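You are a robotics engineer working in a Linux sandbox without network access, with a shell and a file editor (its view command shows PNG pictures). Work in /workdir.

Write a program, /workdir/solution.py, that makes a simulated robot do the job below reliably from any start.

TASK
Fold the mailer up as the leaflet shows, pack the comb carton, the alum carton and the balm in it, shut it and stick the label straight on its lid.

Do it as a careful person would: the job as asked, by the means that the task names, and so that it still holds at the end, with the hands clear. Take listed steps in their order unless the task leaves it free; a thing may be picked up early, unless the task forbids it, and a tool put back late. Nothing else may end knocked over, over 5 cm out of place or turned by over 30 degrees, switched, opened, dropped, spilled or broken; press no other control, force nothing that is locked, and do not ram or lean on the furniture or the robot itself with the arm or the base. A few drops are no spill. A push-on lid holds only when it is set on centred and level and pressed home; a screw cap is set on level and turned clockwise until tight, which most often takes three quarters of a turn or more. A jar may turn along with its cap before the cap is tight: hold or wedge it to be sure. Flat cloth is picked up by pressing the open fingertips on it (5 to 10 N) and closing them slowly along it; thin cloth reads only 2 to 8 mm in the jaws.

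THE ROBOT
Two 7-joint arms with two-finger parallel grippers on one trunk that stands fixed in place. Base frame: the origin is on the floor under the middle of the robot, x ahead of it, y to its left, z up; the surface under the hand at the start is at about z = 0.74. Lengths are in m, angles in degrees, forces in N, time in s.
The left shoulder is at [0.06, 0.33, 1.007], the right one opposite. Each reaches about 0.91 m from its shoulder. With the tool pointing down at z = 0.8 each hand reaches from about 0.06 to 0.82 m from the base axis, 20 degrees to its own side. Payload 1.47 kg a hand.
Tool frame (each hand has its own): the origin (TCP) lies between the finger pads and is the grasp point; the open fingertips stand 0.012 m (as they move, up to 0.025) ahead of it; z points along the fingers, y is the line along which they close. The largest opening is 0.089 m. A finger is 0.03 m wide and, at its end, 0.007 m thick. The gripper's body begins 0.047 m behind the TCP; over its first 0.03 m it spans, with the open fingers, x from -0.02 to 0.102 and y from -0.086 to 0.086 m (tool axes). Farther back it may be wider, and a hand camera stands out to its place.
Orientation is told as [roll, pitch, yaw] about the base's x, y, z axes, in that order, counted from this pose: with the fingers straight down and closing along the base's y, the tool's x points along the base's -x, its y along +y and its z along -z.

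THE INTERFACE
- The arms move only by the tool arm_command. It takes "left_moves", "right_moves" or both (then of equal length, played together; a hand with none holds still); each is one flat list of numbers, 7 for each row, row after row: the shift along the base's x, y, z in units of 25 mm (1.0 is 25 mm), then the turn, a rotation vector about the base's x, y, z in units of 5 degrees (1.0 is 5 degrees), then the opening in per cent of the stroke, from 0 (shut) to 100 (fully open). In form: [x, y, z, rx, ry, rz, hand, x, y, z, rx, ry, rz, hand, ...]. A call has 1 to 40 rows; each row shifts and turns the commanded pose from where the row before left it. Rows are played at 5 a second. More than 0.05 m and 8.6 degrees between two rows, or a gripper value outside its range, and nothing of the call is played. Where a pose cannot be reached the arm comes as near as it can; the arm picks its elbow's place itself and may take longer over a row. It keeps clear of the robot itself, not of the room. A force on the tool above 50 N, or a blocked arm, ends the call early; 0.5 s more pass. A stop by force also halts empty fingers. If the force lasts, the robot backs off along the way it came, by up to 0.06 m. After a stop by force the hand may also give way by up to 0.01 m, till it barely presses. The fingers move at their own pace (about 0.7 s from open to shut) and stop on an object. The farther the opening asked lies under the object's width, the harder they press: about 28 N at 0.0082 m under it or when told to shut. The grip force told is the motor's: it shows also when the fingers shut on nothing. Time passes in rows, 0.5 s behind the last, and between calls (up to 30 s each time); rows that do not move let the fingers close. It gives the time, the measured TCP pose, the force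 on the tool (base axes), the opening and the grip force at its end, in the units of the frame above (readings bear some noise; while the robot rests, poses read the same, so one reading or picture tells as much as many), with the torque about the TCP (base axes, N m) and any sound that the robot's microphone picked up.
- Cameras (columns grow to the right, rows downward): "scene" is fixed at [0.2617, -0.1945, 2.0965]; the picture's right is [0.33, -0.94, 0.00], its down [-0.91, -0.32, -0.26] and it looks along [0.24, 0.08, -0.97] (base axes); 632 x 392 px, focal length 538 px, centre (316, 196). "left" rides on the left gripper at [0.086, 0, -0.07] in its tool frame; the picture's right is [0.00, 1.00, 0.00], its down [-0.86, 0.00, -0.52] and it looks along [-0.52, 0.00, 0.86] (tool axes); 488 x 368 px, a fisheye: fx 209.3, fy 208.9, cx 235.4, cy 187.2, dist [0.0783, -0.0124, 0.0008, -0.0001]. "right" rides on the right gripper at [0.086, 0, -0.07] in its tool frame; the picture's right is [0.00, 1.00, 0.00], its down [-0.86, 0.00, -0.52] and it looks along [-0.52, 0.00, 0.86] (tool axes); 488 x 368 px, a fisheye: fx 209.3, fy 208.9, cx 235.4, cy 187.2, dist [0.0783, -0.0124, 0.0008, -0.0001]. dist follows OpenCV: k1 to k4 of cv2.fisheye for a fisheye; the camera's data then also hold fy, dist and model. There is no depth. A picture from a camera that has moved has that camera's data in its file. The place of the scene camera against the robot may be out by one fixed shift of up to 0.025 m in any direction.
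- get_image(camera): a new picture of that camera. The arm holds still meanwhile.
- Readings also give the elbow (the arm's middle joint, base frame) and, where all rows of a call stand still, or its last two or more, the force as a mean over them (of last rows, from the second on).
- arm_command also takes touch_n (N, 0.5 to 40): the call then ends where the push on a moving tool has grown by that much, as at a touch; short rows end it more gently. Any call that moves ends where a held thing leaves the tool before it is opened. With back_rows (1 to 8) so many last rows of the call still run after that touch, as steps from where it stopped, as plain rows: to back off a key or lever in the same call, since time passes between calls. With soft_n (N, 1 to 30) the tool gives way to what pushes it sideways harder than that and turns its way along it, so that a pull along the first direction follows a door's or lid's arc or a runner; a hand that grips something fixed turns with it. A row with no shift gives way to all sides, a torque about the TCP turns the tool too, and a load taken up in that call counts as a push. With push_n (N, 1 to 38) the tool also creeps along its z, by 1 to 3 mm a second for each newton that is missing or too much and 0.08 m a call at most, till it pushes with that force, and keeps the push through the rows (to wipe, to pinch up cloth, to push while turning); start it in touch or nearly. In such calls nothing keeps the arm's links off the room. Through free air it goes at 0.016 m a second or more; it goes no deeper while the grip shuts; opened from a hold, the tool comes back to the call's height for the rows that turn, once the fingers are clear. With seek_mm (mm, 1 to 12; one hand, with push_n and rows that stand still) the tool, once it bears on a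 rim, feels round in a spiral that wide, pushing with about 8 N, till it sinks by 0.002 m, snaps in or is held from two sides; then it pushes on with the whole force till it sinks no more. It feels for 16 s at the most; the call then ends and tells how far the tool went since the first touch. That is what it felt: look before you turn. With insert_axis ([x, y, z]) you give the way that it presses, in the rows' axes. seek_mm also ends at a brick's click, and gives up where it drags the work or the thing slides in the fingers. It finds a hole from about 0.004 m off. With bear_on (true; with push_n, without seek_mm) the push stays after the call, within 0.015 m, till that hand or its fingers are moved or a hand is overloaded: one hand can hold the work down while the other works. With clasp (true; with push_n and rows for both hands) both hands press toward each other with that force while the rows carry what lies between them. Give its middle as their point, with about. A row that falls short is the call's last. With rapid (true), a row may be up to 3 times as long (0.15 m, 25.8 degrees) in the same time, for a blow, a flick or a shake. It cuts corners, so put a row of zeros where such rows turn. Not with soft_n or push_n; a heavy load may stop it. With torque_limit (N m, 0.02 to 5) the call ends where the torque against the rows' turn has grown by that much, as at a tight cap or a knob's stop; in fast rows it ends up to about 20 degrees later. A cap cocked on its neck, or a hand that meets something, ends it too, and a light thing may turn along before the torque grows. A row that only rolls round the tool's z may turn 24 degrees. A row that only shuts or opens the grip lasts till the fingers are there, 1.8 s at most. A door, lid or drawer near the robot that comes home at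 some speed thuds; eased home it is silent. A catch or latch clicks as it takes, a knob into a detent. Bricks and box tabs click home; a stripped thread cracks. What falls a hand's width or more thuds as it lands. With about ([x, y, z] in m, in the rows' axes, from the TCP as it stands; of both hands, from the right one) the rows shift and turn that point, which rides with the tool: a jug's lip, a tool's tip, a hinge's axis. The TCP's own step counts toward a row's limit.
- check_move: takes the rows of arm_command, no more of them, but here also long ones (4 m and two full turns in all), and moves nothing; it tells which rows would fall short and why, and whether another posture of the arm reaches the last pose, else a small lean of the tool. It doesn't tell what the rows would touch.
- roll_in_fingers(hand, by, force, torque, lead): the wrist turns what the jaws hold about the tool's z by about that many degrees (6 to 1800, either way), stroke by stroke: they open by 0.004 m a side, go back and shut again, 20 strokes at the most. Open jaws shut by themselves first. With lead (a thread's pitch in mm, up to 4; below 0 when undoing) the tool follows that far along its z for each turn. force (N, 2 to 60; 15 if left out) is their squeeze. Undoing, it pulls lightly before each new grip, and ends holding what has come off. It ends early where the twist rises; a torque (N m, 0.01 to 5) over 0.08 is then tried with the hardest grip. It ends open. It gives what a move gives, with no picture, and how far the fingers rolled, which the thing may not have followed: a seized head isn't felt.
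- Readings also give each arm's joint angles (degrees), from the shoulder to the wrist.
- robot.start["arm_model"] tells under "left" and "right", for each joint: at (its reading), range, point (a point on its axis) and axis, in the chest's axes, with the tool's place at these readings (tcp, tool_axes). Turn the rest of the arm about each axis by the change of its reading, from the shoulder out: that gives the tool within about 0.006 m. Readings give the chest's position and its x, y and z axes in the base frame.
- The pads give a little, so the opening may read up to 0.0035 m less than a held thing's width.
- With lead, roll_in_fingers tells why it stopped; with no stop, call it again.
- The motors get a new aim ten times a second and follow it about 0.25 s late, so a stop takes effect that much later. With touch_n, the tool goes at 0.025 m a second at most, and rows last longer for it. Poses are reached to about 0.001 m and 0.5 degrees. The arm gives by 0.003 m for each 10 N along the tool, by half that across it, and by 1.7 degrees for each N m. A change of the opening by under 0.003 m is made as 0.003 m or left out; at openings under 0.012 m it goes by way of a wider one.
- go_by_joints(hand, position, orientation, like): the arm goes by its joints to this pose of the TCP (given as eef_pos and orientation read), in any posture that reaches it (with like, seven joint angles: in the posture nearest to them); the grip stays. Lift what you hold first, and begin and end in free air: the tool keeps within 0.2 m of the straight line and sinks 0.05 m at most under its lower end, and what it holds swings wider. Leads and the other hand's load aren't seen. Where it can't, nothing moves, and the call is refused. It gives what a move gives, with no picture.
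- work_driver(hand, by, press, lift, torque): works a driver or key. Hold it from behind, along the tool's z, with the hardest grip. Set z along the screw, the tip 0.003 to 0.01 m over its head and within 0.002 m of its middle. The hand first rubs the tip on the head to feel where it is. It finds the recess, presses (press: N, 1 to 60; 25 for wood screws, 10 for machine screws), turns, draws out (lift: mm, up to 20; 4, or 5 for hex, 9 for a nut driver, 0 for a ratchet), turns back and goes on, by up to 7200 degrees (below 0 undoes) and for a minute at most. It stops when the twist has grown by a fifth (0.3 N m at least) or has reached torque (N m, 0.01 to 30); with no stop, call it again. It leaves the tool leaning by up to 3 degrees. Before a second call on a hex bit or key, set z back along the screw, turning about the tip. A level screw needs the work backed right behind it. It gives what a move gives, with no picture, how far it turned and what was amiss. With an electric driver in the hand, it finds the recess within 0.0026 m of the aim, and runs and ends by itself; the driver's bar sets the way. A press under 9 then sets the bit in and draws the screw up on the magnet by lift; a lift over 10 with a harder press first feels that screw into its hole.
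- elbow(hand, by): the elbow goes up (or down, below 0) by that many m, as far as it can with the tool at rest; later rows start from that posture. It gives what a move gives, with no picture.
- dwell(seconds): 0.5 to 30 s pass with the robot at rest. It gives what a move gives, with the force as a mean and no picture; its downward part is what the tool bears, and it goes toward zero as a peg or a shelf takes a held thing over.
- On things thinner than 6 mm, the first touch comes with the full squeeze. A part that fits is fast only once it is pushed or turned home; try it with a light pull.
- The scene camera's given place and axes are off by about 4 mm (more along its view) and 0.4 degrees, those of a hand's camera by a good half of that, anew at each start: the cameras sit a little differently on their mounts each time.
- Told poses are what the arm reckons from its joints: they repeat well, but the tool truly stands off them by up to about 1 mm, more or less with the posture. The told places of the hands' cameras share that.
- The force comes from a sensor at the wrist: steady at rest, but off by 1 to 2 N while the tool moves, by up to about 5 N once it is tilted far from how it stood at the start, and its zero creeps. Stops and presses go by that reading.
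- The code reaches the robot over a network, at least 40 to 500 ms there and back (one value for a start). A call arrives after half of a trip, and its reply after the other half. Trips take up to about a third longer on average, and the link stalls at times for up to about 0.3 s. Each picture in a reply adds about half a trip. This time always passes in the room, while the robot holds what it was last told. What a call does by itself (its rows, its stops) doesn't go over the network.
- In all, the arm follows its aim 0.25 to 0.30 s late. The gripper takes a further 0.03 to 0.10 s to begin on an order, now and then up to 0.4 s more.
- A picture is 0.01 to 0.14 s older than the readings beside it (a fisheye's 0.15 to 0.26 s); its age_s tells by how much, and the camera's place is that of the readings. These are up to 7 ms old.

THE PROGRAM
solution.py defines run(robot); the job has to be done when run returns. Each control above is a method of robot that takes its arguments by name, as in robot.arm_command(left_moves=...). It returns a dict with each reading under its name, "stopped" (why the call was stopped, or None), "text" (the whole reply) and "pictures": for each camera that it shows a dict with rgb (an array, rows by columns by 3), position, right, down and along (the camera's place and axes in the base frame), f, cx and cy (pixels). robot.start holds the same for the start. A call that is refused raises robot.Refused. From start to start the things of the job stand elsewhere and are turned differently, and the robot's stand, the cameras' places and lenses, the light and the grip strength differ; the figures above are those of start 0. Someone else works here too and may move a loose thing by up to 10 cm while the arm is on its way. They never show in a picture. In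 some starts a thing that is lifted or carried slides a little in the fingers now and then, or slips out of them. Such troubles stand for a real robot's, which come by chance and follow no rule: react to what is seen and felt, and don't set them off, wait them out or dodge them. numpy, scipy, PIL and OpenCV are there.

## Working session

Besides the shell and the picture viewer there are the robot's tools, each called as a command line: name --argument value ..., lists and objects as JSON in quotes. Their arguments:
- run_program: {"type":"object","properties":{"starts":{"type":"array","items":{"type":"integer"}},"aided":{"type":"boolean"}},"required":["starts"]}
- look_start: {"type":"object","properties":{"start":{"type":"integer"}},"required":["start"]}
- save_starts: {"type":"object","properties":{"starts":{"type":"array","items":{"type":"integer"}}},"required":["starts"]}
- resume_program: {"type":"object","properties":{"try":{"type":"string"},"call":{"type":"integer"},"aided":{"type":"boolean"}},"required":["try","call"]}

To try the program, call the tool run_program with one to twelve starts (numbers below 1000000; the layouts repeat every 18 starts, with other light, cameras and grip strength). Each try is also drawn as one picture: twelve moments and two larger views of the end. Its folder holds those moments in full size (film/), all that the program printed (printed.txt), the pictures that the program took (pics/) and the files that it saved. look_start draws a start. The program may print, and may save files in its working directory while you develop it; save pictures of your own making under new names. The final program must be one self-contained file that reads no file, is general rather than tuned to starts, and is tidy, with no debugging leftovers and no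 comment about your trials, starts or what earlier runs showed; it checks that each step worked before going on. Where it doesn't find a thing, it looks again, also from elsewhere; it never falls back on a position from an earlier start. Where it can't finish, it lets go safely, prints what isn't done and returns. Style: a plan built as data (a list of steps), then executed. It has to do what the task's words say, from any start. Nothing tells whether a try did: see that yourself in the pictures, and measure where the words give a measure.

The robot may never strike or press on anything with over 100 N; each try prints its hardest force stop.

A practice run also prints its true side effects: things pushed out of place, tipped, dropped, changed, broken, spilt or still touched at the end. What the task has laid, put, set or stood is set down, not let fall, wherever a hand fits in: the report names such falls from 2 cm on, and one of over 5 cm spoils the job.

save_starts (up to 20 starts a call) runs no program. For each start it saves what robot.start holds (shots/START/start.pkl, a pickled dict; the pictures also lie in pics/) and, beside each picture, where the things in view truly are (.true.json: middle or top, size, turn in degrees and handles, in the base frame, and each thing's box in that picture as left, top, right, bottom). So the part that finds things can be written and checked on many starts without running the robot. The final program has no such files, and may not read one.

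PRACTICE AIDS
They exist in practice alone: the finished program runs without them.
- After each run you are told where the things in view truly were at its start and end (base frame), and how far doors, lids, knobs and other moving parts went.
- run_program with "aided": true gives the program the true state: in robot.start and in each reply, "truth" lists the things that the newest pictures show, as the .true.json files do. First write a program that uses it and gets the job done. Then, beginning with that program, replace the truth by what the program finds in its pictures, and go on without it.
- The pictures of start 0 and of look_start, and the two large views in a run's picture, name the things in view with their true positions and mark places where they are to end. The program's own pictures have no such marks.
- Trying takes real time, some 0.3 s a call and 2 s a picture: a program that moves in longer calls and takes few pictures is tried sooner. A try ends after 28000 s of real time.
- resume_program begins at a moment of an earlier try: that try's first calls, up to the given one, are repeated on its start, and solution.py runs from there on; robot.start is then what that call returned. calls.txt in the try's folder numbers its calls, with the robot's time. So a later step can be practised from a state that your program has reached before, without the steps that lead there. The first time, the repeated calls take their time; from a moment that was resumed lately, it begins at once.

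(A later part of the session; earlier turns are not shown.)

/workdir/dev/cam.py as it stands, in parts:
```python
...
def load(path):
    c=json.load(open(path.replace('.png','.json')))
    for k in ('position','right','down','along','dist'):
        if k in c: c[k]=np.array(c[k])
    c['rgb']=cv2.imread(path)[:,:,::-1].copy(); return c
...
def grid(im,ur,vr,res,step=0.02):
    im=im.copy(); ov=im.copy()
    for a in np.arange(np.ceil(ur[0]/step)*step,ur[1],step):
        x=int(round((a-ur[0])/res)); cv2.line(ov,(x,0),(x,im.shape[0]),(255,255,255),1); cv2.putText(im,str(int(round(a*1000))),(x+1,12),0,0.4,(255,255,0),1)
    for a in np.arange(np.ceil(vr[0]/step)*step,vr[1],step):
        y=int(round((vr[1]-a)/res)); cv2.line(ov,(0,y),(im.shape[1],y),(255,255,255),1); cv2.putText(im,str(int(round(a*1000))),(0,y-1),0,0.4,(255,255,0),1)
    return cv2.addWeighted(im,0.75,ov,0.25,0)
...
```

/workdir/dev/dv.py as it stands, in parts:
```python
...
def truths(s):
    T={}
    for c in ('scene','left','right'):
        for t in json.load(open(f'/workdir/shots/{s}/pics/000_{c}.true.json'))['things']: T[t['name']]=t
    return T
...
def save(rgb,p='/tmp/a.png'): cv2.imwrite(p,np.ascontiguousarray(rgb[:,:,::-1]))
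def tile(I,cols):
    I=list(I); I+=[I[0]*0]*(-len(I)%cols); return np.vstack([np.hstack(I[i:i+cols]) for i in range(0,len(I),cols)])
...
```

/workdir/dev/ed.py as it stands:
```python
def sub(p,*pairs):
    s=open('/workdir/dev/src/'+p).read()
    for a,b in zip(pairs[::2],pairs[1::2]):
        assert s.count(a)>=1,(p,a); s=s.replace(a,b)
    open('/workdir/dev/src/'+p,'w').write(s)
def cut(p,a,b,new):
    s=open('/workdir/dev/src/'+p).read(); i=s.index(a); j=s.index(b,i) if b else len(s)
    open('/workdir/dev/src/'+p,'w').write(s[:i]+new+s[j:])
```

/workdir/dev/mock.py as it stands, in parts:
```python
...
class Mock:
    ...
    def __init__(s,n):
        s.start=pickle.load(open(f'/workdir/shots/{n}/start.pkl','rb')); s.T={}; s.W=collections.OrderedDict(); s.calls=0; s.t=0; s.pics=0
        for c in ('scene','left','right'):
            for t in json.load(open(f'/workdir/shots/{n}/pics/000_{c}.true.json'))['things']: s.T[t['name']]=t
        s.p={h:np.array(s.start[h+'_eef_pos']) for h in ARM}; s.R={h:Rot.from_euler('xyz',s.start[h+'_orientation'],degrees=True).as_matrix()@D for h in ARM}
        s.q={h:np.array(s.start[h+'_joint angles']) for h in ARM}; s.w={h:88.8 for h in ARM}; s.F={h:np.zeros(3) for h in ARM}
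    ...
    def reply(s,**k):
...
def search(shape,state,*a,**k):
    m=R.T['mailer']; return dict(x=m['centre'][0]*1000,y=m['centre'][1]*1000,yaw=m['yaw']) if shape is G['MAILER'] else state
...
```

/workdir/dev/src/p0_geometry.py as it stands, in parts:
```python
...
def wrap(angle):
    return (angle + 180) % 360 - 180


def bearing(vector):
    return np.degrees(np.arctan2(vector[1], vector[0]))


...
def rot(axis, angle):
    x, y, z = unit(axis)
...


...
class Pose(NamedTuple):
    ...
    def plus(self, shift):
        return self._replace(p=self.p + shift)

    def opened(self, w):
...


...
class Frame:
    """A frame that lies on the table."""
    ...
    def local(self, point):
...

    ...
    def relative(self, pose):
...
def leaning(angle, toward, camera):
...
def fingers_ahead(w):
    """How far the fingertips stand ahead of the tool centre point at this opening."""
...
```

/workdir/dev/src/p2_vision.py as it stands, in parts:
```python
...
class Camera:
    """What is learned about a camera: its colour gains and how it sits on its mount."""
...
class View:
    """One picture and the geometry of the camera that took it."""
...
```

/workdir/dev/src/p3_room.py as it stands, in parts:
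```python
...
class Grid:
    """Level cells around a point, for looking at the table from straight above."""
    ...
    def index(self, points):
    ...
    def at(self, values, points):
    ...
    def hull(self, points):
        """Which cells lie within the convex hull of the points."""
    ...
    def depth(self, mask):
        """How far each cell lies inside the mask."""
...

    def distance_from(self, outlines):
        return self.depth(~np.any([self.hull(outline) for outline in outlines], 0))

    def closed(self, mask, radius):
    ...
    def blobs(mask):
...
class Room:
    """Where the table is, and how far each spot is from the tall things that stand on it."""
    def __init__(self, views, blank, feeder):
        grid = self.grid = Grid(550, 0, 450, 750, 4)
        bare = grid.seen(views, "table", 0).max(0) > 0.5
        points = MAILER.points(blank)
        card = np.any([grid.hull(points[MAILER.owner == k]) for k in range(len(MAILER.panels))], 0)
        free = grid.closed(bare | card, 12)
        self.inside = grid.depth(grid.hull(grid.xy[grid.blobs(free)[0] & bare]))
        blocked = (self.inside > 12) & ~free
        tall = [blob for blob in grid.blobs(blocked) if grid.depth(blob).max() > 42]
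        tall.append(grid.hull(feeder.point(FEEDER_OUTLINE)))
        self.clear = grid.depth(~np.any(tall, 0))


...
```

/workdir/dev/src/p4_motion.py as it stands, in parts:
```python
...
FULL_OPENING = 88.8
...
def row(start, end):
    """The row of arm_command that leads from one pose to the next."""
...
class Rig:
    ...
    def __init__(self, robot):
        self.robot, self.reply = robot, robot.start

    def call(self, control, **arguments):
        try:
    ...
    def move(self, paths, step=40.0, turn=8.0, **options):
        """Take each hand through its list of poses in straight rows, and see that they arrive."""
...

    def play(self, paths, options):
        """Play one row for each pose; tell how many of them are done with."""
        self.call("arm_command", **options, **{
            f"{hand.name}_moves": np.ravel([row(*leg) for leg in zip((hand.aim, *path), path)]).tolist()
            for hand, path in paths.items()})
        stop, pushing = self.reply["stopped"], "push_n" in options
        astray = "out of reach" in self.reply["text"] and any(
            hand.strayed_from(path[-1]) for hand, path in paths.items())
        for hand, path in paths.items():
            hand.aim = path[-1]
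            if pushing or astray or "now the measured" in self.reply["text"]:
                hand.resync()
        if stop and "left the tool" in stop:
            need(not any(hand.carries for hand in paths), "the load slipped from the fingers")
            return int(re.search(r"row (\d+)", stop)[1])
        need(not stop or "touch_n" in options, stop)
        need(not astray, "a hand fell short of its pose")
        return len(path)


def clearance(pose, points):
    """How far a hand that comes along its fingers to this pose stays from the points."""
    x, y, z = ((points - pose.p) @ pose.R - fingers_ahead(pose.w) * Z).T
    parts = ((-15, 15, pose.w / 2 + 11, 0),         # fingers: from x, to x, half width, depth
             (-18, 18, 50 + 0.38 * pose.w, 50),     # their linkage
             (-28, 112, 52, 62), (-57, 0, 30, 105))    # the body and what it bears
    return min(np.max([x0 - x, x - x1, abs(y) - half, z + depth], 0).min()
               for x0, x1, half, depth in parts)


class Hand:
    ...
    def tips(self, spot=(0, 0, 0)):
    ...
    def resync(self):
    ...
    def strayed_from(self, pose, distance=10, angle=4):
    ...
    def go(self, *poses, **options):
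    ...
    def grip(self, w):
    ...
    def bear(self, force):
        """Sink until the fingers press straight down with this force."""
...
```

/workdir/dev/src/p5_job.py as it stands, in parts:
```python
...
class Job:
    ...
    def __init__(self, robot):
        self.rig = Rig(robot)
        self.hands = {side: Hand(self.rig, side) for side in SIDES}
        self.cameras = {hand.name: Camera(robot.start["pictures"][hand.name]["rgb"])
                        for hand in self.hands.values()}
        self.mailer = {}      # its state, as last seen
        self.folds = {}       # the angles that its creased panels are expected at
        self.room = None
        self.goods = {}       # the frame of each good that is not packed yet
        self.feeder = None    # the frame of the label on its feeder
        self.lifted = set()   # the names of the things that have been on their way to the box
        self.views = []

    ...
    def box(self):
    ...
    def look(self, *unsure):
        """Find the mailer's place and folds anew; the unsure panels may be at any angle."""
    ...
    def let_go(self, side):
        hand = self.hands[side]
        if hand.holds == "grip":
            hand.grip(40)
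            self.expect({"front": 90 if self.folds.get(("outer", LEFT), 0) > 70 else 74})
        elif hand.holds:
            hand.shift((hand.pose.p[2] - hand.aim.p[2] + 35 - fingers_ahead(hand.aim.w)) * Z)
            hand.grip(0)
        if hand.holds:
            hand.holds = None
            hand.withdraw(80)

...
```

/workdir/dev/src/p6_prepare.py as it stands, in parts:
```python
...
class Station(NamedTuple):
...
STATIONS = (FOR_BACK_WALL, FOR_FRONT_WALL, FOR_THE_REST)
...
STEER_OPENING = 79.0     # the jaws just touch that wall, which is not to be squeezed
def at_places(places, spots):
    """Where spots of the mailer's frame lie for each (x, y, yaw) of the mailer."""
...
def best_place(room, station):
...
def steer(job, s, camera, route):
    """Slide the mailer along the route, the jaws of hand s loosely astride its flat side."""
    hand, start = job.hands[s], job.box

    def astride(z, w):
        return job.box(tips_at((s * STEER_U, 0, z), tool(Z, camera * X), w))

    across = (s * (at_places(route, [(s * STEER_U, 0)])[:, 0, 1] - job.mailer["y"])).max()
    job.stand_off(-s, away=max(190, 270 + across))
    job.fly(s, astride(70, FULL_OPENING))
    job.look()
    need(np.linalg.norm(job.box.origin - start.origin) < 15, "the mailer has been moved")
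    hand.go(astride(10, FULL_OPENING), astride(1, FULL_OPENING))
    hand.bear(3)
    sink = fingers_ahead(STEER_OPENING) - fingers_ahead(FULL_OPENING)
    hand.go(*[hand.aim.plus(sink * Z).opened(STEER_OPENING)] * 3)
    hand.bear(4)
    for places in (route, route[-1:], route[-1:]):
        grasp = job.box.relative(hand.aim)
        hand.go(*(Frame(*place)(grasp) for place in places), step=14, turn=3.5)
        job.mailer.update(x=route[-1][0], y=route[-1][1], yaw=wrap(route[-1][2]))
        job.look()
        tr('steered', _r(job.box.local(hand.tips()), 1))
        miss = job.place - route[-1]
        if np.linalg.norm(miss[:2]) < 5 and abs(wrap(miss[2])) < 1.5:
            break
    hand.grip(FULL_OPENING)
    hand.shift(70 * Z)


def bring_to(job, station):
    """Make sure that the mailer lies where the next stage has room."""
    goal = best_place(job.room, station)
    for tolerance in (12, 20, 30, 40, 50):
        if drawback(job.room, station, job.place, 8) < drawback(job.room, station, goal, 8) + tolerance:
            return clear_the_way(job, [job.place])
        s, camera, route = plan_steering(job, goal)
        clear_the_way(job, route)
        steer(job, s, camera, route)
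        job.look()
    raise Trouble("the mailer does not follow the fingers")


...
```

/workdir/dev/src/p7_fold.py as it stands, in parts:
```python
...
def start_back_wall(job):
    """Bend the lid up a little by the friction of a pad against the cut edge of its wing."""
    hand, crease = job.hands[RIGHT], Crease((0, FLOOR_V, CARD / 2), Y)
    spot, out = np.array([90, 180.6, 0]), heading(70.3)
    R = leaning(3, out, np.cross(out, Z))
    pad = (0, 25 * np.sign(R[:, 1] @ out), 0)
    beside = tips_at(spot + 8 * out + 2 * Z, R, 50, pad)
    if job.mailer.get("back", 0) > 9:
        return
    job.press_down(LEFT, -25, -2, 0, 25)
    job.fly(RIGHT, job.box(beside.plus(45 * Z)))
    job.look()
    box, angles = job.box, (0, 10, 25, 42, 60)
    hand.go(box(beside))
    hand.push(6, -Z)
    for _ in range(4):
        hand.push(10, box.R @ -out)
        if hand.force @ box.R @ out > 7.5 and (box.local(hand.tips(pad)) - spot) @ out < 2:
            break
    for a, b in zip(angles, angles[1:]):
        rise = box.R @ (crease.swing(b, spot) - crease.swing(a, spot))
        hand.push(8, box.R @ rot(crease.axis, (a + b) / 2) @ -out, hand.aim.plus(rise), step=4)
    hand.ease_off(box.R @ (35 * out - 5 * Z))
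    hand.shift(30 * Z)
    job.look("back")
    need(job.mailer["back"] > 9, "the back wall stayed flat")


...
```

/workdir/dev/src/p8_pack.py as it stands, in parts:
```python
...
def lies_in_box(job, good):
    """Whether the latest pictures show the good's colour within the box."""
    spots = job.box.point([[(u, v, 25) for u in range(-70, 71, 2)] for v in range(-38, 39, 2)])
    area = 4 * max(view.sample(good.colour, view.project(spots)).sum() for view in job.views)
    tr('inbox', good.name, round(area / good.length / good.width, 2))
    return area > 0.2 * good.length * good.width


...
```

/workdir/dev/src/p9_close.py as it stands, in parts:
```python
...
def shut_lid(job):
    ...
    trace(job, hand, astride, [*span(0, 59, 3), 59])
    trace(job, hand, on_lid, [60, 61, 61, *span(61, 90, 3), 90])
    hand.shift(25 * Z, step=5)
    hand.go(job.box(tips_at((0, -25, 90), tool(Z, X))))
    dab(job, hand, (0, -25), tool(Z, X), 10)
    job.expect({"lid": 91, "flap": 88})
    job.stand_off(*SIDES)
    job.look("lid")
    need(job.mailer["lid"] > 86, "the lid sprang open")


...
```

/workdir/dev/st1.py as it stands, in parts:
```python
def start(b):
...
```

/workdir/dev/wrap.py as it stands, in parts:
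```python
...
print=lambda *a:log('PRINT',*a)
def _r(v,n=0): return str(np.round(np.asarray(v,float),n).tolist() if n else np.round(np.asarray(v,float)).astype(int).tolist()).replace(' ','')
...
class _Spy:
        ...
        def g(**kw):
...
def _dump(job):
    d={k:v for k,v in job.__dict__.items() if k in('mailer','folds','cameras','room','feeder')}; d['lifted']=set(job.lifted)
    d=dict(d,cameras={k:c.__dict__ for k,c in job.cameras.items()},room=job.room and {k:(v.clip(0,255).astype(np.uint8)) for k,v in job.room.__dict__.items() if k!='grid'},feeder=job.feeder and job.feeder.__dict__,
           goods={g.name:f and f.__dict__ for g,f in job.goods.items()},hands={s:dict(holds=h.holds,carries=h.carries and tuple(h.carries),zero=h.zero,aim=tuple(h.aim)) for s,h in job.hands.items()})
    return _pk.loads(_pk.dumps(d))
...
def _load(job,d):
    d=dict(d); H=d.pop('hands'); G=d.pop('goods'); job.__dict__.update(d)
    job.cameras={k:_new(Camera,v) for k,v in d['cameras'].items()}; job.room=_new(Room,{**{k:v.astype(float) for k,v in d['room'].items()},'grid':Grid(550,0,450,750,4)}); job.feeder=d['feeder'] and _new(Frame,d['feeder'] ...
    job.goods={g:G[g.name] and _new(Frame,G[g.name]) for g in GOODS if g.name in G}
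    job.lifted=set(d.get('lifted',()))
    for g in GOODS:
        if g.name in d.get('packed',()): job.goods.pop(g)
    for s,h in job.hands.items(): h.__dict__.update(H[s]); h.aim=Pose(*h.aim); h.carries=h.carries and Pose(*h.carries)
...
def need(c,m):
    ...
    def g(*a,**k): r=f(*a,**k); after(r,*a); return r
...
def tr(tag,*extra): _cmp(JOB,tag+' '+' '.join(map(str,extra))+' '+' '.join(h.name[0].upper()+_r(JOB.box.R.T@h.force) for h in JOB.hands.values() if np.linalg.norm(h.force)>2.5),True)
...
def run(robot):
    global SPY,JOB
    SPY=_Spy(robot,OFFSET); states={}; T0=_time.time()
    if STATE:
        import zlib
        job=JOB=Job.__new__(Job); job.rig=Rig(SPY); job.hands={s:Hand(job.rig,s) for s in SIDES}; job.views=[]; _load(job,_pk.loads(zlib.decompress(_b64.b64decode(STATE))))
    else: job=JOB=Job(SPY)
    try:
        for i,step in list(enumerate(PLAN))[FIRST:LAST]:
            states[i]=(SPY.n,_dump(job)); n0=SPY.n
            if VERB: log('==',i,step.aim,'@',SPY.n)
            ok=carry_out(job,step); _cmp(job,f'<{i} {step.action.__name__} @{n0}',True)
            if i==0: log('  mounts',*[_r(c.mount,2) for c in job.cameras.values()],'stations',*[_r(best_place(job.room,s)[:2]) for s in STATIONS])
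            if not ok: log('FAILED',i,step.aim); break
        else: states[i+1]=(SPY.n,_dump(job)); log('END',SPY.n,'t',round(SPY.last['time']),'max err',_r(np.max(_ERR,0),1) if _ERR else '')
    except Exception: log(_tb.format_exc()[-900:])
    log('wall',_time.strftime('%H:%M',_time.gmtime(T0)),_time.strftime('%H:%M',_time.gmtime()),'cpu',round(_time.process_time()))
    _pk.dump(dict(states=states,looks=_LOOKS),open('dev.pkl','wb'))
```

```bash
cd /workdir/dev; cat > s/e.py <<'E'
from ed import *
cut('p4_motion.py','    def play(self','def clearance','''    def play(self, paths, options):
        """Play one row for each pose; tell how many of them are done with (None: the whole move)."""
        self.call("arm_command", **options, **{
            f"{hand.name}_moves": np.ravel([row(*leg) for leg in zip((hand.aim, *path), path)]).tolist()
            for hand, path in paths.items()})
        stop, text = self.reply["stopped"] or "", self.reply["text"]
        astray = "out of reach" in text and any(hand.strayed_from(path[-1]) for hand, path in paths.items())
        holders = {hand: [hand.aim] for hand in self.hands if hand.holds and hand not in paths}
        for hand, path in paths.items():
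            hand.aim = path[-1]
        if stop or astray or "push_n" in options:
            for hand in self.hands if stop else paths:
                hand.resync()
        parted, touched = "left the tool" in stop, "as was asked" in stop
        need(not (parted and any(hand.carries for hand in paths)), "the load slipped from the fingers")
        need(parted or touched or not stop, stop)
        need(stop or not astray, "a hand fell short of its pose")
        if stop and holders:    # a stop takes the push off both hands
            self.move(holders)
        return int(re.search(r"row (\\d+)", stop)[1]) if parted else None if touched else len(path)


''')
sub('p4_motion.py','''        self.robot, self.reply = robot, robot.start
''','''        self.robot, self.reply = robot, robot.start
        self.hands = [Hand(self, side) for side in SIDES]
''')
sub('p5_job.py','self.hands = {side: Hand(self.rig, side) for side in SIDES}','self.hands = dict(zip(SIDES, self.rig.hands))',
'''        elif hand.holds:
''','''        elif hand.holds == "astride":
            hand.grip(FULL_OPENING)
        elif hand.holds:
''')
sub('p3_room.py','''    def distance_from(self, outlines):
        return self.depth(~np.any([self.hull(outline) for outline in outlines], 0))
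''','''    def distance(self, mask):
        """How far each cell lies from the mask; negative within it."""
        return self.depth(~mask) - self.depth(mask)

    def distance_from(self, outlines):
        return self.distance(np.any([self.hull(outline) for outline in outlines], 0))
''','self.inside = grid.depth(grid.hull(grid.xy[grid.blobs(free)[0] & bare]))','self.inside = -grid.distance(grid.hull(grid.xy[grid.blobs(free)[0] & bare]))',
'self.clear = grid.depth(~np.any(tall, 0))','self.clear = grid.distance(np.any(tall, 0))')
cut('p6_prepare.py','    hand.go(astride(10, FULL','def bring_to','''    hand.go(astride(10, FULL_OPENING), astride(1, FULL_OPENING))
    hand.holds = "astride"
    hand.bear(3)
    sink = fingers_ahead(STEER_OPENING) - fingers_ahead(FULL_OPENING)
    hand.go(*[hand.aim.plus(sink * Z).opened(STEER_OPENING)] * 3)
    hand.bear(4)
    for places in (route, route[-1:], route[-1:]):
        grasp = job.box.relative(hand.aim)
        hand.go(*(Frame(*place)(grasp) for place in places), step=14, turn=3.5, touch_n=14)
        blocked, yaw = job.rig.reply["stopped"], bearing((hand.aim.R @ grasp.R.T)[:, 0])
        job.mailer.update(zip("xy", hand.aim.p - rot(Z, yaw) @ grasp.p), yaw=yaw)
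        job.look()
        tr('steered', _r(job.box.local(hand.tips()), 1))
        miss = job.place - route[-1]
        if blocked or np.linalg.norm(miss[:2]) < 5 and abs(wrap(miss[2])) < 1.5:
            break
    job.let_go(s)


''')
sub('p7_fold.py','R = leaning(3, out, np.cross(out, Z))\n    pad = (0, 25 *','R = leaning(5, out, np.cross(out, Z))    # the other finger stays above the card\n    pad = (0, 35 *','2 * Z, R, 50, pad)','2 * Z, R, 70, pad)')
sub('p9_close.py','job.mailer["lid"] > 86','job.mailer["lid"] > 80')
sub('p8_pack.py','area > 0.2 *','area > 0.15 *')
s=open('/workdir/dev/wrap.py').read()
s=s.replace("v.clip(0,255).astype(np.uint8)","(v.clip(-254,254)/2).round().astype(np.int8)").replace("{k:v.astype(float) for k,v in d['room'].items()}","{k:v.astype(float)*(2 if v.dtype==np.int8 else 1) for k,v in d['room'].items()}").replace("job.hands={s:Hand(job.rig,s) for s in SIDES}","job.hands=dict(zip(SIDES,job.rig.hands))")
open('/workdir/dev/wrap.py','w').write(s)
E
PYTHONPATH=. python s/e.py; cat > s/t.py <<'E'
from dv import *
I=[]
for n in range(18):
    T=truths(n); F=lambda t:Frame(t['centre'][0]*1000,t['centre'][1]*1000,t['yaw'])
    R=glob.glob(f'/workdir/runs/060_start{n}/dev.pkl'); room=Room.__new__(Room); g=room.grid=Grid(550,0,450,750,4)
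    if R:
        S=pickle.load(open(R[0],'rb'))['states'][1][1]; room.clear=g.distance(S['room']['clear']==0); room.inside=-g.distance(S['room']['inside']==0)
    else:
        st=pickle.load(open(f'/workdir/shots/{n}/start.pkl','rb')); V=[View(st['pictures'][c],Camera(st['pictures'][c]['rgb'])) for c in('scene','left','right')]
        m=F(T['mailer']); room=Room(V,dict(x=m.origin[0],y=m.origin[1],yaw=m.yaw),F(T['label']))
    o=[]
    for s in STATIONS:
        p=best_place(room,s); out=np.linspace(s.room,np.roll(s.room,1,0),12).reshape(-1,2)
        o.append((p[:2].astype(int).tolist(),int(g.at(room.clear,at_places(p,out)).min()),int(g.at(room.inside,at_places(p,s.footing)).min())))
    print(n,'real' if R else '',*o)
    if R:
        im=np.dstack([(room.clear<=0)*200,(room.inside>0)*90,(room.inside>0)*120]).astype(np.uint8).copy()
        for s,c in zip(STATIONS,((255,255,0),(0,255,0),(255,255,255))): cv2.polylines(im,[g.index(at_places(best_place(room,s),s.room))[:,::-1].astype(np.int32)],True,c)
        I.append(cv2.resize(im[::-1,::-1],None,fx=1.5,fy=1.5))
save(tile(I,3))
E
./py s/t.py
```

```text
0 real ([340, 0], 102, 16) ([340, 0], 212, 16) ([340, 0], 172, 16)
1  ([300, 0], 16, 64) ([435, 0], 16, 112) ([395, 10], 16, 160)
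2 real ([280, 20], 16, -128) ([280, 0], 25, -128) ([280, 55], 16, -128)
3 real ([280, 25], 16, -132) ([280, 30], 16, -132) ([280, 75], 16, -132)
4  ([440, 0], 24, 152) ([480, 0], 32, 104) ([465, 10], 20, 176)
5  ([420, 105], 16, 188) ([490, 75], 14, 172) ([510, 80], 14, 276)
6  ([320, -10], 14, 84) ([455, 0], 14, 132) ([410, 0], 14, 176)
7  ([375, 0], 16, 92) ([480, 0], 48, 108) ([465, 0], 16, 180)
8  ([285, 20], 14, 60) ([430, 35], 14, 116) ([390, 70], 14, 164)
9 real ([280, 35], 16, -128) ([280, 0], 25, -128) ([280, 50], 14, -128)
10  ([350, 0], 16, 76) ([480, 0], 20, 120) ([445, 10], 16, 172)
11 real ([280, 5], 16, -28) ([280, 0], 134, -28) ([280, 0], 95, -28)
12  ([380, 55], 16, 144) ([480, 50], 16, 160) ([465, 80], 16, 228)
13  ([355, 45], 14, 72) ([480, 0], 28, 108) ([445, 15], 14, 160)
14  ([415, 0], 14, 84) ([480, 0], 83, 60) ([465, 0], 46, 132)
15 real ([290, 0], 70, 16) ([290, 0], 190, 16) ([290, 0], 153, 16)
16  ([390, 95], 16, 104) ([505, 70], 14, 136) ([465, 120], 16, 184)
17  ([440, 0], 52, 80) ([480, 0], 90, 36) ([465, 0], 64, 104)
```

View /tmp/a.png

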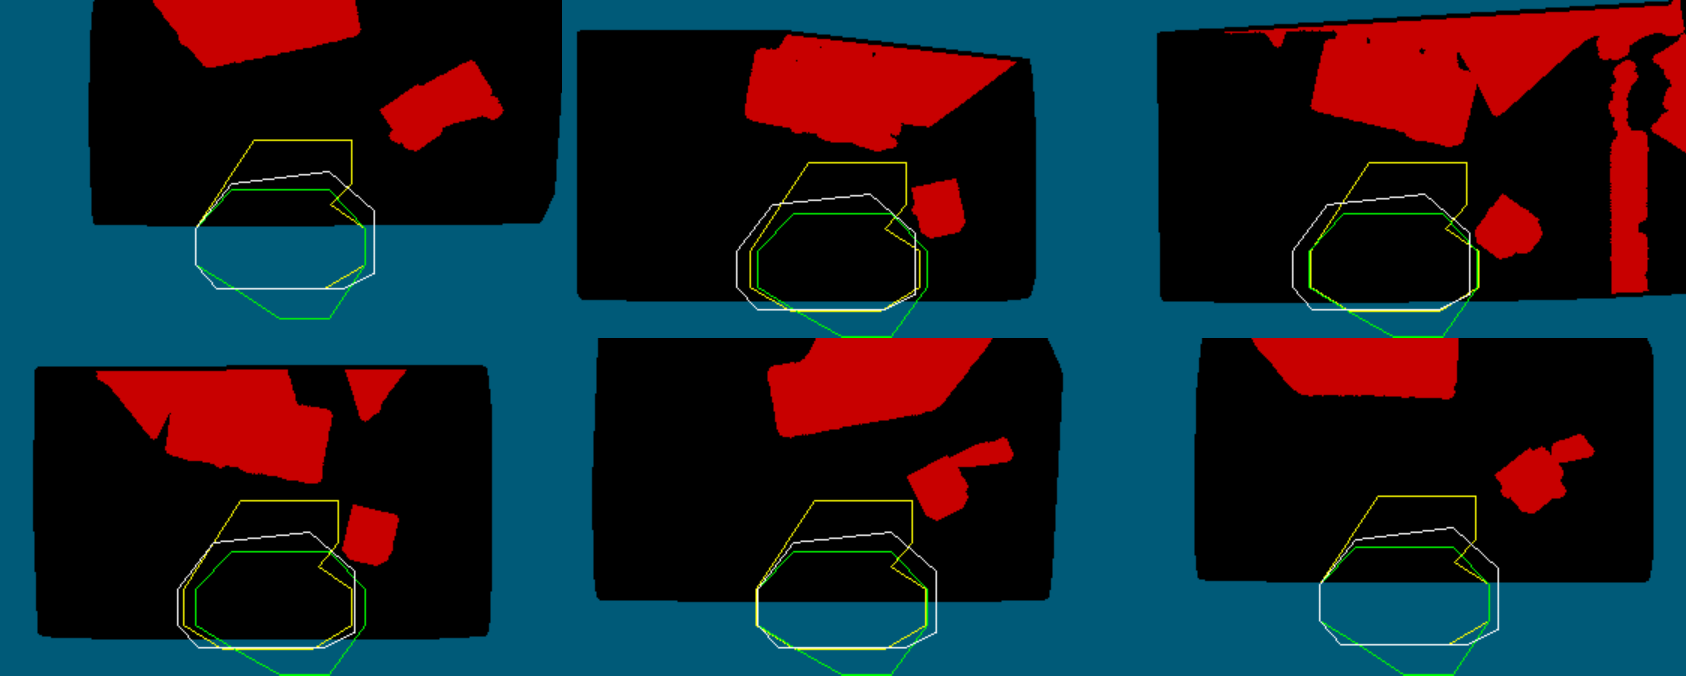

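```bash
cd /workdir/dev; sed -i "s/room.inside=-g.distance/room.inside=g.distance/; s/for n in range(18)/for n in (0,2,3,9,11,15)/" s/t.py; ./py s/t.py; ./mk tries=3; python mock.py 2 2>&1 | cut -c1-700
```

```text
0 real ([450, 0], 76, 20) ([535, 0], 80, 16) ([465, 0], 79, 32)
2 real ([295, 20], 16, 64) ([435, 55], 16, 116) ([395, 90], 14, 164)
3 real ([305, 50], 20, 72) ([450, 45], 16, 136) ([405, 75], 16, 173)
9 real ([310, 30], 16, 76) ([450, 75], 16, 132) ([405, 100], 16, 172)
11 real ([440, 30], 16, 108) ([470, 10], 14, 48) ([450, 50], 14, 120)
15 real ([440, 0], 52, 56) ([490, 0], 53, 20) ([465, 0], 22, 80)
#2 calls 459 pics 142 rows 1487 stations [290,35] [435,70] [390,90] ; aside balm [496,354] ; steer -1 -1 to [290,35,-90] via [342,51,-100] got [290,35,-90] ; steer 1 -1 to [435,70,-90] via [362,52,-90] got [435,70,-90] ; steer 1 -1 to [390,90,-90] via [412,80,-90] got [390,90,-90] ; END 459 t 297 max err ; wall 18:01 18:02 cpu 64
      fly/fly/play r feeder=1, fold_front_wall/trace/play r IK j7=13, let_go/withdraw/play l hits front=3, fly/fly/play l IK j7=2, pack/play l IK j7=3, lay_label/take_label/play r feeder=0
```

run_program --starts '[18,21,27,29,33,19,22,23,24,26,30,34]' --aided true

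```text
start 18: the program ran to its end; ended at 1644 s after 908 calls; force stops 0; side effects: order label is still touched; picture: runs/062_start18/film.png
truly, at the start (base frame, m): mailer middle [0.483, -0.081, 0.741], turned -95.0 degrees; comb carton middle [0.646, 0.135, 0.748], turned -134.0 degrees; mailer inside top [0.487, -0.081, 0.743], turned -95.0 degrees; alum carton middle [0.547, 0.182, 0.748], turned 24.0 degrees; balm middle [0.675, 0.326, 0.748], turned 46.0 degrees; label middle [0.636, -0.384, 0.815], turned -57.0 degrees; mailer right front ear middle [0.4, -0.172, 0.741], turned to -0.0 degrees (shut 90.0, open 0.0); mailer right outer wall middle [0.473, -0.196, 0.741], turned to -0.0 degrees (shut 90.0, open 0.0); mailer front wall middle [0.408, -0.074, 0.741], turned to -0.0 degrees (shut 90.0, open 0.0); mailer right wall top middle [0.469, -0.232, 0.741], turned to -0.0 degrees (shut 90.0, open 0.0); mailer right back ear middle [0.548, -0.186, 0.741], turned to 0.0 degrees (shut 90.0, open 0.0); mailer back wall middle [0.559, -0.088, 0.741], turned to -0.0 degrees (shut 90.0, open 0.0); mailer right inner wall middle [0.466, -0.267, 0.741], turned to -0.0 degrees (shut 90.0, open 0.0); mailer left front ear middle [0.418, 0.024, 0.741], turned to -0.0 degrees (shut 90.0, open 0.0); mailer left outer wall middle [0.494, 0.035, 0.741], turned to -0.0 degrees (shut 90.0, open 0.0); mailer left inner wall middle [0.501, 0.105, 0.741], turned to -0.0 degrees (shut 90.0, open 0.0)
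truly, at the end (base frame, m): label middle [0.445, -0.198, 0.96], turned 90.0 degrees; mailer right wall top middle [0.458, -0.102, 0.808], turned to 74.7 degrees (shut 90.0, open 0.0); mailer left wall top middle [0.471, 0.059, 0.807], turned to 83.4 degrees (shut 90.0, open 0.0); mailer right outer wall middle [0.457, -0.104, 0.774], turned to 88.6 degrees (shut 90.0, open 0.0); mailer right inner wall middle [0.459, -0.088, 0.779], turned to 86.5 degrees (shut 90.0, open 0.0); mailer left outer wall middle [0.472, 0.063, 0.774], turned to 89.6 degrees (shut 90.0, open 0.0); mailer left inner wall middle [0.471, 0.056, 0.776], turned to 96.0 degrees (shut 90.0, open 0.0); mailer lid middle [0.465, -0.021, 0.804], turned to 92.3 degrees (shut 90.0, open 0.0); mailer front wall middle [0.42, -0.017, 0.774], turned to 88.2 degrees (shut 90.0, open 0.0); mailer back wall middle [0.507, -0.024, 0.774], turned to 90.8 degrees (shut 90.0, open 0.0); label feeder middle [0.687, -0.351, 0.777], turned -57.0 degrees
truly, parts that move: mailer right front ear turns from 90 (shut) to 0 (open) degrees: -0 at the start, -1 to 90 on the way, 89.2 at the end; mailer right outer wall turns from 90 (shut) to 0 (open) degrees: -0 at the start, -0 to 90.4 on the way, 88.6 at the end; mailer front wall turns from 90 (shut) to 0 (open) degrees: -0 at the start, -0 to 91.2 on the way, 88.2 at the end; mailer right wall top turns from 90 (shut) to 0 (open) degrees: -0 at the start, -0.1 to 99.8 on the way, 74.7 at the end; mailer right back ear turns from 90 (shut) to 0 (open) degrees: 0 at the start, -1.3 to 90 on the way, 89.2 at the end; mailer back wall turns from 90 (shut) to 0 (open) degrees: -0 at the start, -0 to 91.2 on the way, 90.8 at the end; mailer right inner wall turns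 from 90 (shut) to 0 (open) degrees: -0 at the start, -0.1 to 110.3 on the way, 86.5 at the end; mailer left front ear turns from 90 (shut) to 0 (open) degrees: -0 at the start, -1 to 90 on the way, 89.3 at the end

start 21: the program ran to its end; ended at 582 s after 353 calls; force stops 0; side effects: none; picture: runs/062_start21/film.png
truly, at the start (base frame, m): mailer middle [0.441, 0.086, 0.741], turned 113.0 degrees; comb carton middle [0.573, 0.385, 0.748], turned 21.0 degrees; mailer inside top [0.438, 0.084, 0.743], turned 113.0 degrees; alum carton middle [0.269, 0.343, 0.748], turned 99.0 degrees; balm middle [0.262, 0.252, 0.748], turned 41.0 degrees; label middle [0.348, -0.236, 0.815], turned -127.0 degrees; mailer left wall top middle [0.501, -0.054, 0.741], turned to -0.0 degrees (shut 90.0, open 0.0); mailer left outer wall middle [0.487, -0.021, 0.741], turned to -0.0 degrees (shut 90.0, open 0.0); mailer left back ear middle [0.411, -0.034, 0.741], turned to 0.0 degrees (shut 90.0, open 0.0); mailer left inner wall middle [0.514, -0.086, 0.741], turned to -0.0 degrees (shut 90.0, open 0.0); mailer left lid wing middle [0.341, -0.06, 0.741], turned to 0.0 degrees (shut 90.0, open 0.0); mailer left front ear middle [0.548, 0.024, 0.741], turned to -0.0 degrees (shut 90.0, open 0.0); mailer back wall middle [0.371, 0.056, 0.741], turned to -0.0 degrees (shut 90.0, open 0.0); label feeder middle [0.397, -0.273, 0.777], turned -127.0 degrees; mailer lid middle [0.303, 0.027, 0.741], turned to -0.0 degrees (shut 90.0, open 0.0); mailer front wall middle [0.511, 0.115, 0.741], turned to -0.0 degrees (shut 90.0, open 0.0)
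truly, at the end (base frame, m): mailer middle [0.584, 0.071, 0.742], turned -88.0 degrees; comb carton middle [0.573, 0.385, 0.748], turned 21.0 degrees; mailer inside top [0.588, 0.071, 0.743], turned -88.0 degrees; alum carton middle [0.364, 0.396, 0.748], turned 99.0 degrees; balm middle [0.452, 0.37, 0.748], turned 41.0 degrees; label middle [0.348, -0.236, 0.815], turned -127.0 degrees; mailer tuck flap middle [0.639, 0.073, 0.862], turned to 1.5 degrees (shut 90.0, open 0.0); mailer left lid wing middle [0.683, 0.164, 0.805], turned to -43.1 degrees (shut 90.0, open 0.0); mailer right lid wing middle [0.689, -0.014, 0.805], turned to -43.2 degrees (shut 90.0, open 0.0); mailer left inner wall middle [0.577, 0.257, 0.742], turned to 0.4 degrees (shut 90.0, open 0.0); mailer right inner wall middle [0.592, -0.116, 0.742], turned to 0.0 degrees (shut 90.0, open 0.0); mailer left wall top middle [0.579, 0.223, 0.742], turned to -0.4 degrees (shut 90.0, open 0.0); mailer right wall top middle [0.59, -0.081, 0.742], turned to -0.0 degrees (shut 90.0, open 0.0); mailer left outer wall middle [0.58, 0.187, 0.742], turned to 0.0 degrees (shut 90.0, open 0.0); mailer right outer wall middle [0.589, -0.045, 0.742], turned to 0.0 degrees (shut 90.0, open 0.0); mailer left back ear middle [0.653, 0.172, 0.751], turned to 0.9 degrees (shut 90.0, open 0.0)
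truly, parts that move: mailer left wall top turns from 90 (shut) to 0 (open) degrees: -0 at the start, -0.4 to -0 on the way, -0.4 at the end; mailer left outer wall turns from 90 (shut) to 0 (open) degrees: -0 at the start, -0.4 to 1.3 on the way, 0 at the end; mailer left back ear turns from 90 (shut) to 0 (open) degrees: 0 at the start, 0 to 1 on the way, 0.9 at the end; mailer left inner wall turns from 90 (shut) to 0 (open) degrees: -0 at the start, -0 to 0.7 on the way, 0.4 at the end; mailer left lid wing turns from 90 (shut) to 0 (open) degrees: 0 at the start, -76.2 to 0 on the way, -43.1 at the end; mailer left front ear turns from 90 (shut) to 0 (open) degrees: -0 at the start, -0 to 0.8 on the way, 0.7 at the end; mailer back wall turns from 90 (shut) to 0 (open) degrees: -0 at the start, -0 to 44.5 on the way, 17.8 at the end; mailer lid turns from 90 (shut) to 0 (open) degrees: -0 at the start, -0 to 160.4 on the way, 98.5 at the end

start 27: the program ran to its end; ended at 1292 s after 799 calls; force stops 0; side effects: none; picture: runs/062_start27/film.png
truly, at the start (base frame, m): mailer middle [0.326, 0.043, 0.741], turned -115.0 degrees; comb carton middle [0.576, 0.381, 0.748], turned 127.0 degrees; mailer inside top [0.329, 0.041, 0.743], turned -115.0 degrees; alum carton middle [0.448, 0.342, 0.748], turned -93.0 degrees; balm middle [0.363, 0.447, 0.748], turned 51.0 degrees; label middle [0.419, -0.225, 0.815], turned -103.0 degrees; mailer lid middle [0.462, -0.021, 0.741], turned to -0.0 degrees (shut 90.0, open 0.0); mailer left lid wing middle [0.501, 0.066, 0.741], turned to 0.0 degrees (shut 90.0, open 0.0); mailer back wall middle [0.395, 0.011, 0.741], turned to -0.0 degrees (shut 90.0, open 0.0); mailer left back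 ear middle [0.435, 0.101, 0.741], turned to 0.0 degrees (shut 90.0, open 0.0); mailer tuck flap middle [0.526, -0.051, 0.741], turned to -0.0 degrees (shut 90.0, open 0.0); mailer right lid wing middle [0.42, -0.106, 0.741], turned to 0.0 degrees (shut 90.0, open 0.0); mailer left outer wall middle [0.375, 0.148, 0.741], turned to -0.0 degrees (shut 90.0, open 0.0); mailer right back ear middle [0.351, -0.078, 0.741], turned to 0.0 degrees (shut 90.0, open 0.0); mailer left wall top middle [0.39, 0.181, 0.741], turned to -0.0 degrees (shut 90.0, open 0.0); mailer left inner wall middle [0.405, 0.212, 0.741], turned to -0.0 degrees (shut 90.0, open 0.0)
truly, at the end (base frame, m): label middle [0.419, 0.089, 0.807], turned -96.0 degrees; mailer right wall top middle [0.411, 0.031, 0.807], turned to 86.3 degrees (shut 90.0, open 0.0); mailer left wall top middle [0.424, 0.191, 0.807], turned to 86.5 degrees (shut 90.0, open 0.0); mailer right outer wall middle [0.411, 0.028, 0.774], turned to 89.6 degrees (shut 90.0, open 0.0); mailer left outer wall middle [0.424, 0.194, 0.774], turned to 89.6 degrees (shut 90.0, open 0.0); mailer right inner wall middle [0.411, 0.035, 0.775], turned to 93.1 degrees (shut 90.0, open 0.0); mailer lid middle [0.418, 0.111, 0.805], turned to 91.5 degrees (shut 90.0, open 0.0); label feeder middle [0.478, -0.239, 0.777], turned -103.0 degrees; mailer front wall middle [0.374, 0.114, 0.774], turned to 89.4 degrees (shut 90.0, open 0.0); mailer leaflet middle [0.741, 0.082, 0.873], turned -101.0 degrees
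truly, parts that move: mailer lid turns from 90 (shut) to 0 (open) degrees: -0 at the start, -12 to 91.5 on the way, 91.5 at the end; mailer left lid wing turns from 90 (shut) to 0 (open) degrees: 0 at the start, -1.7 to 172 on the way, 101.5 at the end; mailer back wall turns from 90 (shut) to 0 (open) degrees: -0 at the start, -0 to 91.2 on the way, 91 at the end; mailer left back ear turns from 90 (shut) to 0 (open) degrees: 0 at the start, -1.3 to 90 on the way, 89.3 at the end; mailer tuck flap turns from 90 (shut) to 0 (open) degrees: -0 at the start, -0.6 to 115 on the way, 88.1 at the end; mailer right lid wing turns from 90 (shut) to 0 (open) degrees: 0 at the start, -1.5 to 172 on the way, 95.2 at the end; mailer left outer wall turns from 90 (shut) to 0 (open) degrees: -0 at the start, -0.1 to 90.4 on the way, 89.6 at the end; mailer right back ear turns from 90 (shut) to 0 (open) degrees: 0 at the start, -1.3 to 90 on the way, 89.3 at the end

start 29: the program ran to its end; ended at 530 s after 365 calls; force stops 1, the hardest at 50 N; side effects: none; picture: runs/062_start29/film.png
truly, at the start (base frame, m): mailer middle [0.451, 0.084, 0.741], turned -123.0 degrees; comb carton middle [0.667, 0.305, 0.748], turned -42.0 degrees; mailer inside top [0.454, 0.082, 0.743], turned -123.0 degrees; alum carton middle [0.35, 0.235, 0.748], turned -125.0 degrees; balm middle [0.452, 0.289, 0.748], turned 87.0 degrees; label middle [0.548, -0.282, 0.815], turned -63.0 degrees; mailer left front ear middle [0.442, 0.208, 0.741], turned to -0.0 degrees (shut 90.0, open 0.0); mailer right inner wall middle [0.349, -0.072, 0.741], turned to -0.0 degrees (shut 90.0, open 0.0); mailer right wall top middle [0.368, -0.043, 0.741], turned to -0.0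 degrees (shut 90.0, open 0.0); mailer left inner wall middle [0.552, 0.241, 0.741], turned to -0.0 degrees (shut 90.0, open 0.0); mailer right outer wall middle [0.387, -0.013, 0.741], turned to -0.0 degrees (shut 90.0, open 0.0); mailer left wall top middle [0.533, 0.212, 0.741], turned to -0.0 degrees (shut 90.0, open 0.0); mailer right back ear middle [0.459, -0.039, 0.741], turned to 0.0 degrees (shut 90.0, open 0.0); mailer left outer wall middle [0.514, 0.182, 0.741], turned to -0.0 degrees (shut 90.0, open 0.0); mailer right front ear middle [0.335, 0.042, 0.741], turned to -0.0 degrees (shut 90.0, open 0.0); mailer right lid wing middle [0.524, -0.077, 0.741], turned to 0.0 degrees (shut 90.0, open 0.0)
truly, at the end (base frame, m): mailer middle [0.501, 0.031, 0.741], turned -89.0 degrees; comb carton middle [0.667, 0.305, 0.748], turned -42.0 degrees; mailer inside top [0.505, 0.031, 0.743], turned -89.0 degrees; alum carton middle [0.371, 0.334, 0.748], turned -125.0 degrees; balm middle [0.469, 0.334, 0.748], turned 87.0 degrees; label middle [0.548, -0.282, 0.815], turned -63.0 degrees; mailer left lid wing middle [0.603, 0.129, 0.813], turned to 0.0 degrees (shut 90.0, open 0.0); mailer right lid wing middle [0.605, -0.061, 0.814], turned to 5.6 degrees (shut 90.0, open 0.0); mailer tuck flap middle [0.61, 0.034, 0.885], turned to 1.4 degrees (shut 90.0, open 0.0); mailer left inner wall middle [0.497, 0.218, 0.742], turned to 0.1 degrees (shut 90.0, open 0.0); mailer right inner wall middle [0.506, -0.155, 0.742], turned to -0.1 degrees (shut 90.0, open 0.0); mailer left wall top middle [0.498, 0.183, 0.742], turned to -0.0 degrees (shut 90.0, open 0.0); mailer right wall top middle [0.505, -0.12, 0.742], turned to -0.0 degrees (shut 90.0, open 0.0);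 label feeder middle [0.602, -0.254, 0.777], turned -63.0 degrees; mailer left outer wall middle [0.498, 0.147, 0.742], turned to 0.0 degrees (shut 90.0, open 0.0); mailer right outer wall middle [0.504, -0.085, 0.742], turned to 0.1 degrees (shut 90.0, open 0.0)
truly, parts that move: mailer left front ear turns from 90 (shut) to 0 (open) degrees: -0 at the start, -0 to 1.4 on the way, 1.3 at the end; mailer right inner wall turns from 90 (shut) to 0 (open) degrees: -0 at the start, -0.4 to -0 on the way, -0.1 at the end; mailer right wall top turns from 90 (shut) to 0 (open) degrees: -0 at the start, -0.3 to -0 on the way, -0 at the end; mailer left inner wall turns from 90 (shut) to 0 (open) degrees: -0 at the start, -0 to 0.7 on the way, 0.1 at the end; mailer right outer wall turns from 90 (shut) to 0 (open) degrees: -0 at the start, -0 to 0.4 on the way, 0.1 at the end; mailer left wall top turns from 90 (shut) to 0 (open) degrees: -0 at the start, -0.6 to -0 on the way, -0 at the end; mailer right back ear turns from 90 (shut) to 0 (open) degrees: 0 at the start, 0 to 0 on the way, 0 at the end; mailer left outer wall turns from 90 (shut) to 0 (open) degrees: -0 at the start, -0 to 0.1 on the way, 0 at the end

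start 33: the program ran to its end; ended at 1216 s after 774 calls; force stops 0; side effects: none; picture: runs/062_start33/film.png
truly, at the start (base frame, m): mailer middle [0.506, -0.065, 0.741], turned -126.0 degrees; comb carton middle [0.653, 0.337, 0.748], turned 171.0 degrees; mailer inside top [0.509, -0.067, 0.743], turned -126.0 degrees; alum carton middle [0.57, 0.245, 0.748], turned -67.0 degrees; balm middle [0.426, 0.185, 0.748], turned 145.0 degrees; label middle [0.572, -0.361, 0.815], turned -52.0 degrees; mailer right front ear middle [0.388, -0.101, 0.741], turned to -0.0 degrees (shut 90.0, open 0.0); mailer right wall top middle [0.416, -0.187, 0.741], turned to -0.0 degrees (shut 90.0, open 0.0); mailer right outer wall middle [0.437, -0.158, 0.741], turned to -0.0 degrees (shut 90.0, open 0.0); mailer right inner wall middle [0.396, -0.216, 0.741], turned to -0.0 degrees (shut 90.0, open 0.0); mailer front wall middle [0.445, -0.02, 0.741], turned to 0.0 degrees (shut 90.0, open 0.0); mailer right back ear middle [0.508, -0.188, 0.741], turned to 0.0 degrees (shut 90.0, open 0.0); mailer left front ear middle [0.504, 0.059, 0.741], turned to -0.0 degrees (shut 90.0, open 0.0); mailer left inner wall middle [0.616, 0.086, 0.741], turned to -0.0 degrees (shut 90.0, open 0.0); mailer left wall top middle [0.595, 0.058, 0.741], turned to -0.0 degrees (shut 90.0, open 0.0); mailer back wall middle [0.567, -0.109, 0.741], turned to -0.0 degrees (shut 90.0, open 0.0)
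truly, at the end (base frame, m): label middle [0.482, -0.025, 0.807], turned -100.0 degrees; mailer right wall top middle [0.476, -0.082, 0.807], turned to 84.5 degrees (shut 90.0, open 0.0); mailer left wall top middle [0.486, 0.078, 0.807], turned to 83.7 degrees (shut 90.0, open 0.0); mailer right outer wall middle [0.476, -0.085, 0.774], turned to 89.6 degrees (shut 90.0, open 0.0); mailer left outer wall middle [0.487, 0.082, 0.774], turned to 89.6 degrees (shut 90.0, open 0.0); mailer lid middle [0.482, -0.002, 0.805], turned to 91.5 degrees (shut 90.0, open 0.0); mailer front wall middle [0.438, 0.001, 0.774], turned to 89.4 degrees (shut 90.0, open 0.0); label feeder middle [0.62, -0.324, 0.777], turned -52.0 degrees
truly, parts that move: mailer right front ear turns from 90 (shut) to 0 (open) degrees: -0 at the start, -1 to 90 on the way, 89.3 at the end; mailer right wall top turns from 90 (shut) to 0 (open) degrees: -0 at the start, -0.1 to 99.7 on the way, 84.5 at the end; mailer right outer wall turns from 90 (shut) to 0 (open) degrees: -0 at the start, -0 to 90.4 on the way, 89.6 at the end; mailer right inner wall turns from 90 (shut) to 0 (open) degrees: -0 at the start, -0 to 109.7 on the way, 94.9 at the end; mailer front wall turns from 90 (shut) to 0 (open) degrees: 0 at the start, 0 to 91.2 on the way, 89.4 at the end; mailer right back ear turns from 90 (shut) to 0 (open) degrees: 0 at the start, -1.3 to 90 on the way, 89.3 at the end; mailer left front ear turns from 90 (shut) to 0 (open) degrees: -0 at the start, -1 to 90 on the way, 89.3 at the end; mailer left inner wall turns from 90 (shut) to 0 (open) degrees: -0 at the start, -0.1 to 110 on the way, 95.7 at the end

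start 19: the program ran to its end; ended at 422 s after 318 calls; force stops 0; side effects: none; picture: runs/062_start19/film.png
truly, at the start (base frame, m): mailer middle [0.295, -0.035, 0.741], turned -93.0 degrees; comb carton middle [0.376, 0.337, 0.748], turned 20.0 degrees; mailer inside top [0.299, -0.035, 0.743], turned -93.0 degrees; alum carton middle [0.269, 0.235, 0.748], turned 170.0 degrees; balm middle [0.443, 0.192, 0.748], turned 48.0 degrees; label middle [0.409, -0.372, 0.815], turned -55.0 degrees; mailer back wall middle [0.371, -0.039, 0.741], turned to -0.0 degrees (shut 90.0, open 0.0); mailer right back ear middle [0.364, -0.137, 0.741], turned to 0.0 degrees (shut 90.0, open 0.0); mailer lid middle [0.445, -0.042, 0.741], turned to -0.0 degrees (shut 90.0, open 0.0); mailer right lid wing middle [0.439, -0.137, 0.741], turned to 0.0 degrees (shut 90.0, open 0.0); mailer right outer wall middle [0.289, -0.151, 0.741], turned to -0.0 degrees (shut 90.0, open 0.0); mailer tuck flap middle [0.516, -0.046, 0.741], turned to -0.0 degrees (shut 90.0, open 0.0); mailer left back ear middle [0.374, 0.06, 0.741], turned to 0.0 degrees (shut 90.0, open 0.0); mailer left lid wing middle [0.449, 0.053, 0.741], turned to 0.0 degrees (shut 90.0, open 0.0); mailer right wall top middle [0.288, -0.186, 0.741], turned to -0.0 degrees (shut 90.0, open 0.0); mailer front wall middle [0.22, -0.031, 0.741], turned to -0.0 degrees (shut 90.0, open 0.0)
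truly, at the end (base frame, m): mailer middle [0.462, 0.006, 0.741], turned -82.0 degrees; comb carton middle [0.376, 0.337, 0.748], turned 20.0 degrees; mailer inside top [0.466, 0.006, 0.743], turned -82.0 degrees; alum carton middle [0.344, 0.453, 0.748], turned 170.0 degrees; balm middle [0.477, 0.273, 0.748], turned 48.0 degrees; label middle [0.409, -0.372, 0.815], turned -55.0 degrees; mailer left lid wing middle [0.544, 0.114, 0.833], turned to -0.0 degrees (shut 90.0, open 0.0); mailer right lid wing middle [0.57, -0.075, 0.833], turned to 1.0 degrees (shut 90.0, open 0.0); mailer tuck flap middle [0.587, 0.024, 0.898], turned to -0.1 degrees (shut 90.0, open 0.0); mailer right front ear middle [0.411, -0.102, 0.762], turned to 0.1 degrees (shut 90.0, open 0.0); mailer left back ear middle [0.508, 0.112, 0.767], turned to -1.0 degrees (shut 90.0, open 0.0); mailer left inner wall middle [0.436, 0.191, 0.741], turned to 0.8 degrees (shut 90.0, open 0.0); mailer left wall top middle [0.441, 0.156, 0.742], turned to -0.9 degrees (shut 90.0, open 0.0); label feeder middle [0.459, -0.337, 0.777], turned -55.0 degrees; mailer right inner wall middle [0.489, -0.179, 0.742], turned to 0.0 degrees (shut 90.0, open 0.0); mailer right wall top middle [0.484, -0.145, 0.742], turned to 0.0 degrees (shut 90.0, open 0.0)
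truly, parts that move: mailer back wall turns from 90 (shut) to 0 (open) degrees: -0 at the start, -0 to 63.9 on the way, 57.4 at the end; mailer right back ear turns from 90 (shut) to 0 (open) degrees: 0 at the start, -1.1 to 0 on the way, -1.1 at the end; mailer lid turns from 90 (shut) to 0 (open) degrees: -0 at the start, -0 to 20 on the way, 7.5 at the end; mailer right lid wing turns from 90 (shut) to 0 (open) degrees: 0 at the start, 0 to 5.8 on the way, 1 at the end; mailer right outer wall turns from 90 (shut) to 0 (open) degrees: -0 at the start, -0 to 0.1 on the way, 0.1 at the end; mailer tuck flap turns from 90 (shut) to 0 (open) degrees: -0 at the start, -0.1 to 1.4 on the way, -0.1 at the end; mailer left back ear turns from 90 (shut) to 0 (open) degrees: 0 at the start, -1.1 to 0 on the way, -1 at the end; mailer left lid wing turns from 90 (shut) to 0 (open) degrees: 0 at the start, 0 to 0 on the way, -0 at the end

start 22: the program ran to its end; ended at 605 s after 345 calls; force stops 0; side effects: none; picture: runs/062_start22/film.png
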